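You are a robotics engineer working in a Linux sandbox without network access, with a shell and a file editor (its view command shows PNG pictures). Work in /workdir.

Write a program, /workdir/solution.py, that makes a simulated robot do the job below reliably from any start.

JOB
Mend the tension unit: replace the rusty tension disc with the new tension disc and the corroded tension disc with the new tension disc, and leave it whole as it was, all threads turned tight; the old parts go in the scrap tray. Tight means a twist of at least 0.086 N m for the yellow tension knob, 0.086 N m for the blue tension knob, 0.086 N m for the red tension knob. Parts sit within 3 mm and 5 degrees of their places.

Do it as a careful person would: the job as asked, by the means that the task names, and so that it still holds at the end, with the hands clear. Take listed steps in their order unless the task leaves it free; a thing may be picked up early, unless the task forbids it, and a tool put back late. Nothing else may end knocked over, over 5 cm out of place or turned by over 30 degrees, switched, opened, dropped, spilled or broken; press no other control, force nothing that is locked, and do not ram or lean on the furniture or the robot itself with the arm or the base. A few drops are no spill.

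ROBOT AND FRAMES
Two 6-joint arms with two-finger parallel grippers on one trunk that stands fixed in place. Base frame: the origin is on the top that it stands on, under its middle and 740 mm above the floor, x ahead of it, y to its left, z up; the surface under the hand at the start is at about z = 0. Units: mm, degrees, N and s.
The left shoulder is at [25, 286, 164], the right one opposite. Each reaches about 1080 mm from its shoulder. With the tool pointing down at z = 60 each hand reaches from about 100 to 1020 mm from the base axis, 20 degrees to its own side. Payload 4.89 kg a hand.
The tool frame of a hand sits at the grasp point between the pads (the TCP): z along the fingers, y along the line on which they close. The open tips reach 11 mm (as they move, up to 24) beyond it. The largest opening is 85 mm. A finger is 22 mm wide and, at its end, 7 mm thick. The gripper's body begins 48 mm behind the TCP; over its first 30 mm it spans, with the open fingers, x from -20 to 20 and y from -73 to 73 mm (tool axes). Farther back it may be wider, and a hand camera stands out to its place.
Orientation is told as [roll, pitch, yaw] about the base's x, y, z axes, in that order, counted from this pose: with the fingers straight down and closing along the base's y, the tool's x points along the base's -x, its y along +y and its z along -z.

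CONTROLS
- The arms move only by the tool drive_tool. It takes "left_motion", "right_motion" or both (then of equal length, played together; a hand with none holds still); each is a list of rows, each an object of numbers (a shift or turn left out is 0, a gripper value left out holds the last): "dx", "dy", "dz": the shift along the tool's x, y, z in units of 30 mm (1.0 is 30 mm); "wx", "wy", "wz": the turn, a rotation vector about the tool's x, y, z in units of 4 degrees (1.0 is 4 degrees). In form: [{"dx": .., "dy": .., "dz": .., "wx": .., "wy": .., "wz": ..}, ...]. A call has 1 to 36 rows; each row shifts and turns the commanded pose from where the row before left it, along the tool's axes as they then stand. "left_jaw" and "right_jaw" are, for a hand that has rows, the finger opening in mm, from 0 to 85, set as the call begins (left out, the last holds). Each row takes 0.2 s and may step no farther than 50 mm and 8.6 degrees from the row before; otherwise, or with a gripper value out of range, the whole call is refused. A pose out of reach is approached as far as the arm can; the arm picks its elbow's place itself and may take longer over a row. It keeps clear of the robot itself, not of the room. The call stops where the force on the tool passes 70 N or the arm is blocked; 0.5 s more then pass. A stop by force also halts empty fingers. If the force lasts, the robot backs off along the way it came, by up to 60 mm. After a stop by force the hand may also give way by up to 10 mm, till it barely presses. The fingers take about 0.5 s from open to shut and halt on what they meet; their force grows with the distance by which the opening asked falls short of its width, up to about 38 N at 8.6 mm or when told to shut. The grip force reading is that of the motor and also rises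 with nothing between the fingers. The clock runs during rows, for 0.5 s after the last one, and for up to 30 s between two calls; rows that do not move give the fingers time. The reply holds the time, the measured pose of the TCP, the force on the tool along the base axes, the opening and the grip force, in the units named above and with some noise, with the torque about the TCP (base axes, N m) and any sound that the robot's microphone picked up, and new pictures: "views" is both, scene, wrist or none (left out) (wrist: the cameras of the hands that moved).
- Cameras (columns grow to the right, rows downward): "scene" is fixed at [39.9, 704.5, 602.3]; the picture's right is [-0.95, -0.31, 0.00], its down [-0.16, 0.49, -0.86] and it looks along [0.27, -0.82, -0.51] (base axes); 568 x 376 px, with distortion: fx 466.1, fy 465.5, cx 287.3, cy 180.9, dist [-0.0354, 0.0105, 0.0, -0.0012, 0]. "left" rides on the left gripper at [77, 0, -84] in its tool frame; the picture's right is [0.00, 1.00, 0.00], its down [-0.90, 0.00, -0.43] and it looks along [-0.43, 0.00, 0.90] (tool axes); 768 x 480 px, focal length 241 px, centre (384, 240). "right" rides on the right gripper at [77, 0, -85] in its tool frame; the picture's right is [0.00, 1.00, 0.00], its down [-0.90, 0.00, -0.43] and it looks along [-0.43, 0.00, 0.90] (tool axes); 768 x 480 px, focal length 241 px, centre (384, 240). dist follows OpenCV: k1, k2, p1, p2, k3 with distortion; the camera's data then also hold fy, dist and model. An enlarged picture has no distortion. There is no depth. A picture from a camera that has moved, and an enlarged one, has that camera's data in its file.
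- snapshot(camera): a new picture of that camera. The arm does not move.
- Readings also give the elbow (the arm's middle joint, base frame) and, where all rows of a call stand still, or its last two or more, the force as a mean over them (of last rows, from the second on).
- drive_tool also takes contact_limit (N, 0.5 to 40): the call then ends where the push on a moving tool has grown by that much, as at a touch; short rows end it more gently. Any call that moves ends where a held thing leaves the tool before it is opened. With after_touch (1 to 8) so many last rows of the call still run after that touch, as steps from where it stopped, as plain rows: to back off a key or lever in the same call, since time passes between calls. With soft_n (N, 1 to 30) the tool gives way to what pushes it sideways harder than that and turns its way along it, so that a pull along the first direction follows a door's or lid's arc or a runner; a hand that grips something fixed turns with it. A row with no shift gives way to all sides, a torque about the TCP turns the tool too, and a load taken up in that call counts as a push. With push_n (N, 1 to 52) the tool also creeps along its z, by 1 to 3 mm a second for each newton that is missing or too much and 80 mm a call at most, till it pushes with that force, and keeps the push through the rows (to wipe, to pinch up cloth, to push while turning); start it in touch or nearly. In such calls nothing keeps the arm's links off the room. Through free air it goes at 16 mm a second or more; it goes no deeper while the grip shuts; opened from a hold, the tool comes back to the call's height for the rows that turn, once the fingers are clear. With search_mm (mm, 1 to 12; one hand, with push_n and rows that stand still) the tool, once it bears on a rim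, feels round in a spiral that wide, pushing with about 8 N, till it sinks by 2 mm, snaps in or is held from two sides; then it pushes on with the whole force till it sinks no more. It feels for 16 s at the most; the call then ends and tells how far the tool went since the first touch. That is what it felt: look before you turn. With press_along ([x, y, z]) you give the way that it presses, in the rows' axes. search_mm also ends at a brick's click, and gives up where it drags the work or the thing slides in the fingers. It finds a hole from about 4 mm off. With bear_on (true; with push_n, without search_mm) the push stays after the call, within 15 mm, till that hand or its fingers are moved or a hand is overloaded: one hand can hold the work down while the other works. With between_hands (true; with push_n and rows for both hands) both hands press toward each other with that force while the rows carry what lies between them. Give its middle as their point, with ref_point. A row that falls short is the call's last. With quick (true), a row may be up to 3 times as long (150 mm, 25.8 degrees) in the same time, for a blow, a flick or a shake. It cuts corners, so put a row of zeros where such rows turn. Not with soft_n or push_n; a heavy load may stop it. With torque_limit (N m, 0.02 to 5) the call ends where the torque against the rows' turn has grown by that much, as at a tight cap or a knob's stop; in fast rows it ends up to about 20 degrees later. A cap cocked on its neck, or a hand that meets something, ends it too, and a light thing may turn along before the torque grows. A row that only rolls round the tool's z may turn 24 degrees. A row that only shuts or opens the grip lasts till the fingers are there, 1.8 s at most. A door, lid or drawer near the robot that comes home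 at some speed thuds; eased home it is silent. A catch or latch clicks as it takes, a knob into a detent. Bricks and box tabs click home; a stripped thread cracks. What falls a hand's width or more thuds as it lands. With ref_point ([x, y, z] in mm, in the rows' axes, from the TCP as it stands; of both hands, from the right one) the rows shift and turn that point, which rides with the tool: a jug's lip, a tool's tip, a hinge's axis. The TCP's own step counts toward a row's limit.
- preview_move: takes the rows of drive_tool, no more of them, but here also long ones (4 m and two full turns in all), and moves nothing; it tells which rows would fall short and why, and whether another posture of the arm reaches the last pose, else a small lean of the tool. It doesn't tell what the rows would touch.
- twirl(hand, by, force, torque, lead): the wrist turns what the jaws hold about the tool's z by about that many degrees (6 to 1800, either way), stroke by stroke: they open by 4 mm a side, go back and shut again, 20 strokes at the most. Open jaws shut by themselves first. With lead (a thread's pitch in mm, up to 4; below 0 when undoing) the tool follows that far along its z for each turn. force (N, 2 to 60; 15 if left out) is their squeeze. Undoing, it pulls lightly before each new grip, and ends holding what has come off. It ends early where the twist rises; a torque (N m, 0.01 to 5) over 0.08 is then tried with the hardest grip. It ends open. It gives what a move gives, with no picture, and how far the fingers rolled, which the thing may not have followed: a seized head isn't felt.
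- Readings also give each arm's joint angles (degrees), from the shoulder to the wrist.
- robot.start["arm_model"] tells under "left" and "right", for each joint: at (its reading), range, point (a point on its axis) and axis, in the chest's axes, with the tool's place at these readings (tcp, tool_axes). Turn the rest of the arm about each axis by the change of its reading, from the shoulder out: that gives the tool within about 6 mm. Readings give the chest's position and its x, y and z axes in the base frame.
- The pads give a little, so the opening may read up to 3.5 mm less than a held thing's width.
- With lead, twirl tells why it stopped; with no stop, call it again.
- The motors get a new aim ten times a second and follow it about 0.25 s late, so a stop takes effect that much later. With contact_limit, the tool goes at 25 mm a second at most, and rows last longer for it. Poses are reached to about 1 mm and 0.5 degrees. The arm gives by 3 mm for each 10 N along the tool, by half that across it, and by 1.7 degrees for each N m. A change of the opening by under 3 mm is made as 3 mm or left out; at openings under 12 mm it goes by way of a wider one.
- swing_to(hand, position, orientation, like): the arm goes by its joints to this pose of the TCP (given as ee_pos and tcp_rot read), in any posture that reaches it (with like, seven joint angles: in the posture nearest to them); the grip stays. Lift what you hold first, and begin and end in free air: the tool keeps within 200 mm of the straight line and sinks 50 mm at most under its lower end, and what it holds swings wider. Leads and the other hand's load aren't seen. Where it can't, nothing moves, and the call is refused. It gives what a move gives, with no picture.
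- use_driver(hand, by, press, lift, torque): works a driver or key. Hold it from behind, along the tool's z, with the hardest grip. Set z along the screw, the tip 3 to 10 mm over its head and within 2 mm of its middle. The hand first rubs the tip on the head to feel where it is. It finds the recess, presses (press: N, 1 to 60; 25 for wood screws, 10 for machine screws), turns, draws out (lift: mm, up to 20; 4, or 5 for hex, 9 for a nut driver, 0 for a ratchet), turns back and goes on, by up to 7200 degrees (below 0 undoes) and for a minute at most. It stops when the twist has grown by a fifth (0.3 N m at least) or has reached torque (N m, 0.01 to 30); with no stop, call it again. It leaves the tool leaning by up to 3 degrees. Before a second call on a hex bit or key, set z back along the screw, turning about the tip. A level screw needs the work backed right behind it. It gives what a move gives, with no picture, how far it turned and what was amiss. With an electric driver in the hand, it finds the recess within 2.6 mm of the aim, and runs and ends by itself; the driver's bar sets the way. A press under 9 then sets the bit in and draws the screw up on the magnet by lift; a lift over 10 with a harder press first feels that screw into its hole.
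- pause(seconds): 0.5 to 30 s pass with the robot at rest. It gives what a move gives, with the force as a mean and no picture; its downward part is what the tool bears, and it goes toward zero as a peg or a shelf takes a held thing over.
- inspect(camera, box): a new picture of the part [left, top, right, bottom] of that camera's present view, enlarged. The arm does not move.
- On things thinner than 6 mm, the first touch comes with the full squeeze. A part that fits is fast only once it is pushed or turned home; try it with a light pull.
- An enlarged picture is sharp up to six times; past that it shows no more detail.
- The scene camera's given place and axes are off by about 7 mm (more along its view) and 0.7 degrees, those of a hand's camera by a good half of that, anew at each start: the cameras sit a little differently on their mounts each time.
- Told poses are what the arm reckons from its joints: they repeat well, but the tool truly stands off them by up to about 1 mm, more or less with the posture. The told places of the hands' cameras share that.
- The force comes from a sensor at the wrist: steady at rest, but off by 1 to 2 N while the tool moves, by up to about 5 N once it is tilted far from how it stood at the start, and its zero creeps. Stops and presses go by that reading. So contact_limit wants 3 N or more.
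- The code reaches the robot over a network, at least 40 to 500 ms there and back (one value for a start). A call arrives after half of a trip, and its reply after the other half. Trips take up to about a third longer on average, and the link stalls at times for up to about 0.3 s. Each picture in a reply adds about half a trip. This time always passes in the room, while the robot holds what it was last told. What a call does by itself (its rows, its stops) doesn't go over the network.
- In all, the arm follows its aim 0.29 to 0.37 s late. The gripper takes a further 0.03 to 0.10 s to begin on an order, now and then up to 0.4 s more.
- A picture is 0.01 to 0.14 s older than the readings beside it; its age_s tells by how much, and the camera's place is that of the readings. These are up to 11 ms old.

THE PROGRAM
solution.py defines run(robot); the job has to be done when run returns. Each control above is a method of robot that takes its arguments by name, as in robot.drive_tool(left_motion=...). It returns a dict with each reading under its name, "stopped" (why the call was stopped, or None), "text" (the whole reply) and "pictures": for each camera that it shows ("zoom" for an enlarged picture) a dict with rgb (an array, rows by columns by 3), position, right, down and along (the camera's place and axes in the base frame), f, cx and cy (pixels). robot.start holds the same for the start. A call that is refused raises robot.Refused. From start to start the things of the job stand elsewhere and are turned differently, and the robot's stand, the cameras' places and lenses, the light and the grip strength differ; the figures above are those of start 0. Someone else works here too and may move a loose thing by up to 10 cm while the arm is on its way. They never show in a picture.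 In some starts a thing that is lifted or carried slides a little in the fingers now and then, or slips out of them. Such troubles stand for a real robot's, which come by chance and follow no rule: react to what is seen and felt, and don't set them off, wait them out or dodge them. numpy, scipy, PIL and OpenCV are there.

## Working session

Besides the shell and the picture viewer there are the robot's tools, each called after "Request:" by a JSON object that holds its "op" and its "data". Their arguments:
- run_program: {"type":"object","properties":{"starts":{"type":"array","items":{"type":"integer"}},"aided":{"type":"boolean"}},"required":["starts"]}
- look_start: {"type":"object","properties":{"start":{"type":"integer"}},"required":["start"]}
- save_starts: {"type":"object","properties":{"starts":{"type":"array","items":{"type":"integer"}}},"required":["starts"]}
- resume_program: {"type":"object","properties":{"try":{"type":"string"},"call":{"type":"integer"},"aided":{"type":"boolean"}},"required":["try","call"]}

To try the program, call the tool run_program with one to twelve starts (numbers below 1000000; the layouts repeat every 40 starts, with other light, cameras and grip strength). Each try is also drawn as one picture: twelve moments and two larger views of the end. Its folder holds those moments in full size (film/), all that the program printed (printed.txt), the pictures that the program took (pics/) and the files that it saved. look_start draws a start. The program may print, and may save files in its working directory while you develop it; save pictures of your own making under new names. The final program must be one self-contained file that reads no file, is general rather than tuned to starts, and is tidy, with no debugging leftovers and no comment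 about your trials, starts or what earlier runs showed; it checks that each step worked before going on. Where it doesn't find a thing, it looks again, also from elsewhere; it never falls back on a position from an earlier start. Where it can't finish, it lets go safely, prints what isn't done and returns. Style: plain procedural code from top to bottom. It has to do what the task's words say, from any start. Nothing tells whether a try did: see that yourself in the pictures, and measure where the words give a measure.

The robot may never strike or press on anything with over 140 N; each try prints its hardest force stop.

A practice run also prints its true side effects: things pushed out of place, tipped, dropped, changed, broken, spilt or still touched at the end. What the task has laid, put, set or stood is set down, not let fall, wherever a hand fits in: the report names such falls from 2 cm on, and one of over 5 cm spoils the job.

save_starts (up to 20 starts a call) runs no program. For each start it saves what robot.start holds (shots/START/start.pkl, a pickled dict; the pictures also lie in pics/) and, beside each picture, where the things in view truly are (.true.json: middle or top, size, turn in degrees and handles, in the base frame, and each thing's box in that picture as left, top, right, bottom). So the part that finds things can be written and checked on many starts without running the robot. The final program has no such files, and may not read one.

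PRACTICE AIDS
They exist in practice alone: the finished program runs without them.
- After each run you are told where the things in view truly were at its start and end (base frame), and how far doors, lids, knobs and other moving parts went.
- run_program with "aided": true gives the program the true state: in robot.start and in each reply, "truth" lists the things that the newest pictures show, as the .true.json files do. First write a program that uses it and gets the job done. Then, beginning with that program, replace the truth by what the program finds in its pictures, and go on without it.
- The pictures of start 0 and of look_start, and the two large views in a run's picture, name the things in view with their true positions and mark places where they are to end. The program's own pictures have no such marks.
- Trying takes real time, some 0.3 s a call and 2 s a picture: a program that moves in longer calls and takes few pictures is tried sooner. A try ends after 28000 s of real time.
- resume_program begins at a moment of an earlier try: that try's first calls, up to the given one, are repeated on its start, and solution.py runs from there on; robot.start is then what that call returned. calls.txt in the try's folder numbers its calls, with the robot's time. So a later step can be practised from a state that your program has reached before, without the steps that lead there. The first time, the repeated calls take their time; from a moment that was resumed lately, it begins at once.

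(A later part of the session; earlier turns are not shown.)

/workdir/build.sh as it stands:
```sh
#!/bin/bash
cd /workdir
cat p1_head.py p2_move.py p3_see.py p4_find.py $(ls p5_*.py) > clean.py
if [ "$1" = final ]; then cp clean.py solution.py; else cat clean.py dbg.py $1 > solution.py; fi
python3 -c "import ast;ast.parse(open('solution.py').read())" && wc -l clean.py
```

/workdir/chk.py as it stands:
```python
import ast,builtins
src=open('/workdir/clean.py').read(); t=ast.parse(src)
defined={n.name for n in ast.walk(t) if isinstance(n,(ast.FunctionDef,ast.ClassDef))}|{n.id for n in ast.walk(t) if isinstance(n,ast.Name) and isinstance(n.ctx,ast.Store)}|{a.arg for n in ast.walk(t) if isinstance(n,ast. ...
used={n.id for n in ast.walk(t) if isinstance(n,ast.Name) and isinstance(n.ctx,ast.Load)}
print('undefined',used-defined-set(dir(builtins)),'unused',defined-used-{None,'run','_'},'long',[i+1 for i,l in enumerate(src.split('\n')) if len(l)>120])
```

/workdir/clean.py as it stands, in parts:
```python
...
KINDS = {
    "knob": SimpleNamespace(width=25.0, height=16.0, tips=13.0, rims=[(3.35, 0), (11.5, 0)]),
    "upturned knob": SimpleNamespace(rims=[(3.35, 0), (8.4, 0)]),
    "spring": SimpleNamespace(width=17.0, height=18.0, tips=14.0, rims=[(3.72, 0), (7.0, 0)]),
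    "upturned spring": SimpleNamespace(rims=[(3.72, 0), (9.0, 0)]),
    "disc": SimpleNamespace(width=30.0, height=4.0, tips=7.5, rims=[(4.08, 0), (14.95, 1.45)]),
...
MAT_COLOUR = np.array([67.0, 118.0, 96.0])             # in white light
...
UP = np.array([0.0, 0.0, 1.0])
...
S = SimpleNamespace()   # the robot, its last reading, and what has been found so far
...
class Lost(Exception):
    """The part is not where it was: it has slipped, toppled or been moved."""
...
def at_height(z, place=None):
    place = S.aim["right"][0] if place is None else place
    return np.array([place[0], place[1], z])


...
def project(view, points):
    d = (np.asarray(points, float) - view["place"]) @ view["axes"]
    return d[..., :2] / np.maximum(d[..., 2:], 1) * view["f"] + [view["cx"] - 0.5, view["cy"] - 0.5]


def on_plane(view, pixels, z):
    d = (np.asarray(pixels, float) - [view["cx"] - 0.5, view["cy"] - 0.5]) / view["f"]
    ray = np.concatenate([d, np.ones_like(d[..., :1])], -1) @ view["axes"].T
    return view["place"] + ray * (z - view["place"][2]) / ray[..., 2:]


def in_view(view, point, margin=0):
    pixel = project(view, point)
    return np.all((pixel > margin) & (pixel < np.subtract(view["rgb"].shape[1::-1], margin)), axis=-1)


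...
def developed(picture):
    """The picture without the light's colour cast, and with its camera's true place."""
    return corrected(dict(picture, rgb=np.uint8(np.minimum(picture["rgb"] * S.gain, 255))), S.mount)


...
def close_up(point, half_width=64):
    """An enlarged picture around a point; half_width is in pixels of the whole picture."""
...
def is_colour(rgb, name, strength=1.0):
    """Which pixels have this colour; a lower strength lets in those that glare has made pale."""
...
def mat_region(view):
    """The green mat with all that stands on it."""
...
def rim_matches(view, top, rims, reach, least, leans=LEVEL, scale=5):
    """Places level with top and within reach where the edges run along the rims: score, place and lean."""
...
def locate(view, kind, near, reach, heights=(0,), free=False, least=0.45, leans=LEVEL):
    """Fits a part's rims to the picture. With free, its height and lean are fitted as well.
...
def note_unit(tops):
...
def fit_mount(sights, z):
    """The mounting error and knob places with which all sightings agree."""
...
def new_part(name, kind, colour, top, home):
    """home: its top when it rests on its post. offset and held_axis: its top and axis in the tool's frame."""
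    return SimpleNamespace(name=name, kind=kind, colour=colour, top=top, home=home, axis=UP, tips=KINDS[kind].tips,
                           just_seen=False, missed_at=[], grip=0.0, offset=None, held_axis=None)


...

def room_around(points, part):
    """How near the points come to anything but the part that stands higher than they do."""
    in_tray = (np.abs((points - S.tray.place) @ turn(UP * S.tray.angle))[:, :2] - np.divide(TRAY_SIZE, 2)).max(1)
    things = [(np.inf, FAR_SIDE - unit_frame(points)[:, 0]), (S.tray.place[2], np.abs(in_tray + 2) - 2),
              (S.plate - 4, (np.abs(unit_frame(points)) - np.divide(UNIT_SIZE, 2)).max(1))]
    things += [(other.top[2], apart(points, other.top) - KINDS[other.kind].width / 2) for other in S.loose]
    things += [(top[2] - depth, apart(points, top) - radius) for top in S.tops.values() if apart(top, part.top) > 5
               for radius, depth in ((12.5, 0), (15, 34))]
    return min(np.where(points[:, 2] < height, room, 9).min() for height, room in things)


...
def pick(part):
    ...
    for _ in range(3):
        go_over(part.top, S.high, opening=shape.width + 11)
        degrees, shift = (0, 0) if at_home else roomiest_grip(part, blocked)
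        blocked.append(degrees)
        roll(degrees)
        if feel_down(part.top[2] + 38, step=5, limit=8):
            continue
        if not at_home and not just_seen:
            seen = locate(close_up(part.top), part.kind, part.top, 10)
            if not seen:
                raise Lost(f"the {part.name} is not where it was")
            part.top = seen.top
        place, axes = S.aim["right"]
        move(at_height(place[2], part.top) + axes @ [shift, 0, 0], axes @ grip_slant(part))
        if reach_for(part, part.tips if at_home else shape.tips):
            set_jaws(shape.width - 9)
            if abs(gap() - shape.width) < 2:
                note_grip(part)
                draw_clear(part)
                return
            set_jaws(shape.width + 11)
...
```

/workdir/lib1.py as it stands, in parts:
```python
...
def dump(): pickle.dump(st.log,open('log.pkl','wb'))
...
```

View /workdir/v/m1686.png

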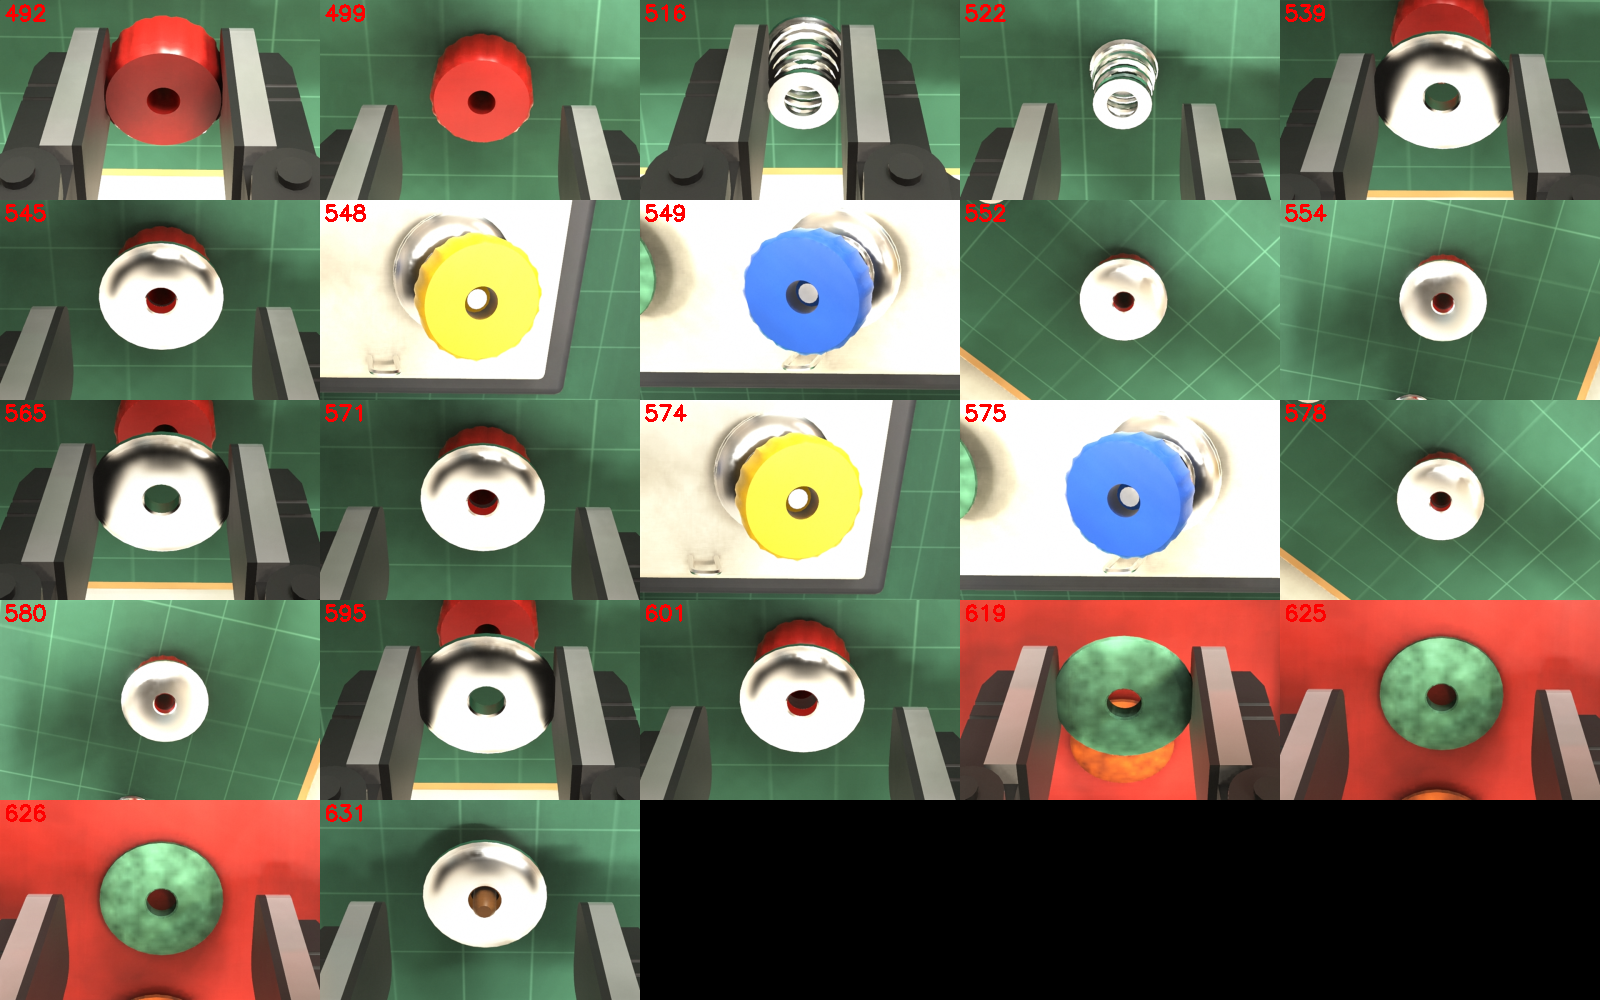

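```bash
cd /workdir && cat runs/035_start1686/pics/545_zoom.json; ls runs/035_start1686/pics | grep right; cat > t_1686.py <<'E'
import json,glob,sys,pickle,numpy as np,cv2
from clean import *
import clean
D='runs/035_start1686/pics/'
def load(f):
    j=json.load(open(f[:-4]+'.json')); j={k:(np.array(v) if isinstance(v,list) else v) for k,v in j.items()}
    j['rgb']=cv2.imread(f)[...,::-1].copy(); return j
S.mount,S.gain=np.zeros(6),np.ones(3)
v=developed(load(sorted(glob.glob(D+'00[1-9]_right.png'))[0]))
green=v['rgb'][mat_region(v)&is_colour(v['rgb'],'green')]
g=MAT_COLOUR/np.median(green,axis=0); S.gain=g/g.min(); print('gain',S.gain)
note_unit(np.array([[220,75,95.],[220,10,95],[220,-55,95]]))
fs=[f for f in sorted(glob.glob(D+'*_zoom.png')) if int(f[len(D):][:3])<=62]
sights=[]
for i,f in enumerate(fs):
    view=developed(load(f)); top=list(S.tops.values())[i%3]
    k=in_view(view,top,40) and locate(view,'knob',top,22,heights=(-10,-5,0,5,10),free=True)
    if k: sights.append(SimpleNamespace(view=view,index=i%3,pixel=project(view,k.top),pose=(np.zeros(3),np.eye(3))))
fit_mount(sights,95.0); print(len(sights),S.mount.round(2),S.tops)
pickle.dump((S.mount,S.gain),open('v/m1686.pkl','wb'))
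for n in (499,545,571,601,625,631):
    view=developed(load(D+'%03d_zoom.png'%n))
    z={499:25,625:17,631:25}.get(n,29); kind='knob' if n==499 else 'disc'
    near=on_plane(view,[view['rgb'].shape[1]/2,view['rgb'].shape[0]/2],z)
    print(n,near.round(1),'free',locate(view,kind,near,10,heights=(-3,0,3),free=True))
    for dz in (-1.5,-1,-.5,0,.5,1,1.5):
        r=locate(view,kind,near+UP*dz,10)
        print('   ',dz,r and (r.top.round(2),round(r.seen,2),round(r.score,2)), round(max([m[0] for m in rim_matches(view,near+UP*dz,KINDS[kind].rims,10,0.1)]),2))
E
python3 t_1686.py
```

```text
{"position": [256.3, 10.8, 153.0], "right": [-0.0014, 1.0, 0.0066], "down": [0.9028, -0.0016, 0.4299], "along": [0.4299, 0.0066, -0.9028], "f": 1446.0, "cx": 432.0, "cy": 72.0, "age_s": 0.033}000_right.json
000_right.png
004_right.json
004_right.png
005_right.json
005_right.png
080_right.json
080_right.png
082_right.json
082_right.png
096_right.json
096_right.png
248_right.json
248_right.png
438_right.json
438_right.png
617_right.json
617_right.png
gain [1.         1.14044531 1.23036989]
24 [ 3.77 -1.6  -0.13 -0.04  0.02 -0.44] {'yellow': array([220.20291049,  75.63274459,  95.        ]), 'blue': array([220.28158119,  10.53540826,  95.        ]), 'red': array([220.37290214, -54.67848024,  95.        ])}
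499 [332.1  10.8  25. ] free namespace(top=array([332.34972317,  11.19258544,  25.77747306]), axis=array([-6.23415169e-03, -5.15405564e-04,  9.99980435e-01]), seen=np.float64(0.9114583333333334), score=np.float32(0.8584639))
    -1.5 (array([333.76,  11.12,  23.5 ]), np.float64(0.51), np.float32(0.83)) 0.83
    -1 (array([333.44,  11.13,  24.  ]), np.float64(0.58), np.float32(0.84)) 0.84
    -0.5 (array([333.12,  11.15,  24.5 ]), np.float64(0.71), np.float32(0.86)) 0.86
    0 (array([332.81,  11.16,  25.  ]), np.float64(0.82), np.float32(0.86)) 0.86
    0.5 (array([332.5 ,  11.18,  25.5 ]), np.float64(0.88), np.float32(0.86)) 0.86
    1 (array([332.21,  11.2 ,  26.  ]), np.float64(0.9), np.float32(0.86)) 0.86
    1.5 (array([331.92,  11.23,  26.5 ]), np.float64(0.91), np.float32(0.86)) 0.86
545 [332.4  10.9  29. ] free namespace(top=array([331.96044633,  11.19974471,  30.65238036]), axis=array([ 2.71227703e-03, -2.43617182e-04,  9.99996292e-01]), seen=np.float64(0.6979166666666666), score=np.float32(0.8427905))
    -1.5 None 0.81
    -1 None 0.82
    -0.5 None 0.84
    0 None 0.84
    0.5 (array([332.78,  11.18,  29.5 ]), np.float64(0.47), np.float32(0.84)) 0.84
    1 (array([332.44,  11.19,  30.  ]), np.float64(0.59), np.float32(0.84)) 0.84
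    1.5 (array([332.04,  11.2 ,  30.5 ]), np.float64(0.69), np.float32(0.84)) 0.84
571 [332.3  11.   29. ] free namespace(top=array([332.28370329,  11.57671147,  30.63638347]), axis=array([3.00529130e-03, 3.84778721e-05, 9.99995483e-01]), seen=np.float64(0.6927083333333334), score=np.float32(0.84947836))
    -1.5 None 0.81
    -1 None 0.83
    -0.5 None 0.84
    0 None 0.85
    0.5 (array([333.1 ,  11.54,  29.5 ]), np.float64(0.46), np.float32(0.86)) 0.86
    1 (array([332.74,  11.55,  30.  ]), np.float64(0.61), np.float32(0.86)) 0.86
    1.5 (array([332.36,  11.57,  30.5 ]), np.float64(0.69), np.float32(0.85)) 0.85
601 [332.5  10.6  29. ] free namespace(top=array([332.89619791,  11.08578336,  30.44745946]), axis=array([ 2.63823411e-03, -1.07253498e-05,  9.99996520e-01]), seen=np.float64(0.7083333333333334), score=np.float32(0.8414295))
    -1.5 None 0.81
    -1 None 0.83
    -0.5 None 0.83
    0 (array([333.92,  11.04,  29.  ]), np.float64(0.44), np.float32(0.84)) 0.84
    0.5 (array([333.58,  11.06,  29.5 ]), np.float64(0.52), np.float32(0.85)) 0.85
    1 (array([333.21,  11.07,  30.  ]), np.float64(0.69), np.float32(0.84)) 0.84
    1.5 (array([332.85,  11.09,  30.5 ]), np.float64(0.7), np.float32(0.83)) 0.83
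625 [236.3 225.7  17. ] free namespace(top=array([235.49642195, 225.98084394,  17.81465103]), axis=array([-2.40296869e-03,  1.58740017e-05,  9.99997113e-01]), seen=np.float64(0.78125), score=np.float32(0.7885936))
    -1.5 (array([236.82, 226.17,  15.5 ]), np.float64(0.42), np.float32(0.77)) 0.77
    -1 (array([236.61, 226.05,  16.  ]), np.float64(0.45), np.float32(0.79)) 0.79
    -0.5 (array([236.33, 225.98,  16.5 ]), np.float64(0.53), np.float32(0.79)) 0.79
    0 (array([235.99, 225.97,  17.  ]), np.float64(0.61), np.float32(0.79)) 0.79
    0.5 (array([235.66, 225.97,  17.5 ]), np.float64(0.76), np.float32(0.79)) 0.79
    1 (array([235.41, 225.98,  18.  ]), np.float64(0.79), np.float32(0.79)) 0.79
    1.5 (array([235.15, 225.99,  18.5 ]), np.float64(0.8), np.float32(0.78)) 0.78
631 [ 319.9 -230.6   25. ] free namespace(top=array([ 319.22488077, -229.46839885,   26.25437119]), axis=array([0.00705136, 0.00125372, 0.99997435]), seen=np.float64(0.8177083333333334), score=np.float32(0.8839224))
    -1.5 (array([ 320.98, -229.54,   23.5 ]), np.float64(0.41), np.float32(0.86)) 0.86
    -1 (array([ 320.68, -229.54,   24.  ]), np.float64(0.46), np.float32(0.87)) 0.87
    -0.5 (array([ 320.38, -229.52,   24.5 ]), np.float64(0.55), np.float32(0.88)) 0.88
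    0 (array([ 320.06, -229.54,   25.  ]), np.float64(0.62), np.float32(0.88)) 0.88
    0.5 (array([ 319.71, -229.53,   25.5 ]), np.float64(0.81), np.float32(0.89)) 0.89
    1 (array([ 319.36, -229.47,   26.  ]), np.float64(0.86), np.float32(0.89)) 0.89
    1.5 (array([ 319.09, -229.46,   26.5 ]), np.float64(0.74), np.float32(0.89)) 0.89
```

View /workdir/runs/035_start1686/pics/545_zoom.png

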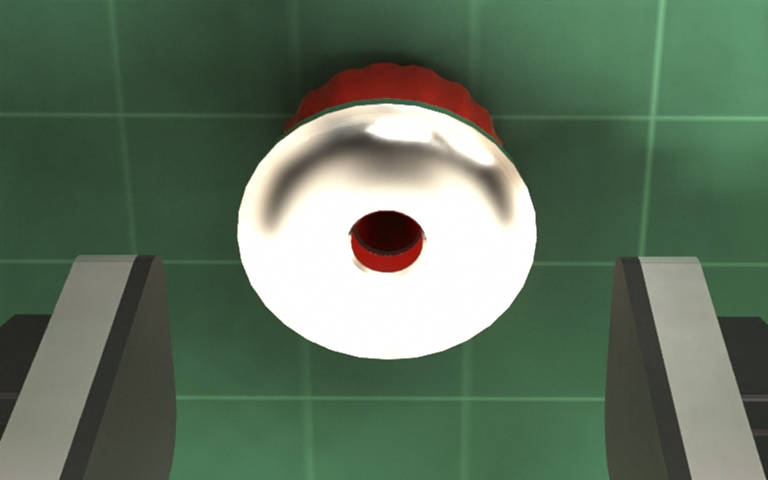

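```bash
cd /workdir && python3 - <<'E'
s=open('p5_job.py').read()
a='''            seen = locate(close_up(part.top), part.kind, part.top, 10)
            if not seen:
                raise Lost(f"the {part.name} is not where it was")
            part.top = seen.top
'''
assert s.count(a)==1
s=s.replace(a,'''            look_at(part)
''')
a='''    seen = locate(close_up(part.top), part.kind, part.top, 10)
    if not seen:
        raise Lost(f"the {part.name} is not where it was put")
    part.top = seen.top
'''
assert s.count(a)==1
s=s.replace(a,'''    look_at(part)
''')
a='''def room_around(points, part):
'''
s=s.replace(a,'''def look_at(part):
    """Notes exactly where a loose part stands, allowing for a small error in its height."""
    view = close_up(part.top)
    for dz in (0, 1.5, -1.5):
        seen = locate(view, part.kind, part.top + UP * dz, 10)
        if seen:
            part.top = at_height(part.top[2], seen.top)
            return
    raise Lost(f"the {part.name} is not seen where it was")


'''+a)
open('p5_job.py','w').write(s)
E
./build.sh final && python3 chk.py; diff old2/final_035.py solution.py; cp solution.py old2/final_036.py; md5sum solution.py
cat > t_1686b.py <<'E'
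import json,pickle,glob,numpy as np,cv2,clean
from clean import *
D='runs/035_start1686/pics/'
def load(f):
    j=json.load(open(f[:-4]+'.json')); j={k:(np.array(v) if isinstance(v,list) else v) for k,v in j.items()}
    j['rgb']=cv2.imread(f)[...,::-1].copy(); return j
S.mount,S.gain=pickle.load(open('v/m1686.pkl','rb'))
for n,kind,z in ((545,'disc',29),(571,'disc',29),(601,'disc',29),(631,'disc',25),(499,'disc',29),(522,'disc',29),(545,'knob',25),(545,'spring',27)):
    view=developed(load(D+'%03d_zoom.png'%n)); clean.close_up=lambda *a:view
    p=new_part(kind,kind,'steel',on_plane(view,[384,240],z),None)
    try: look_at(p); print(n,kind,p.top.round(2))
    except Lost as e: print(n,kind,e)
E
python3 t_1686b.py
```

```text
1219 clean.py
undefined set() unused set() long []
833a834,844
> def look_at(part):
>     """Notes exactly where a loose part stands, allowing for a small error in its height."""
>     view = close_up(part.top)
>     for dz in (0, 1.5, -1.5):
>         seen = locate(view, part.kind, part.top + UP * dz, 10)
>         if seen:
>             part.top = at_height(part.top[2], seen.top)
>             return
>     raise Lost(f"the {part.name} is not seen where it was")
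> 
> 
896,899c907
<             seen = locate(close_up(part.top), part.kind, part.top, 10)
<             if not seen:
<                 raise Lost(f"the {part.name} is not where it was")
<             part.top = seen.top
---
>             look_at(part)
960,963c968
<     seen = locate(close_up(part.top), part.kind, part.top, 10)
<     if not seen:
<         raise Lost(f"the {part.name} is not where it was put")
<     part.top = seen.top
---
>     look_at(part)
89370dbfa45a1b0dad8da446340bab72  solution.py
545 disc [332.04  11.2   29.  ]
571 disc [332.36  11.57  29.  ]
601 disc [333.92  11.04  29.  ]
631 disc [ 320.06 -229.54   25.  ]
499 disc the disc is not seen where it was
522 disc the disc is not seen where it was
545 knob the knob is not seen where it was
545 spring [333.8   11.09  27.  ]
```

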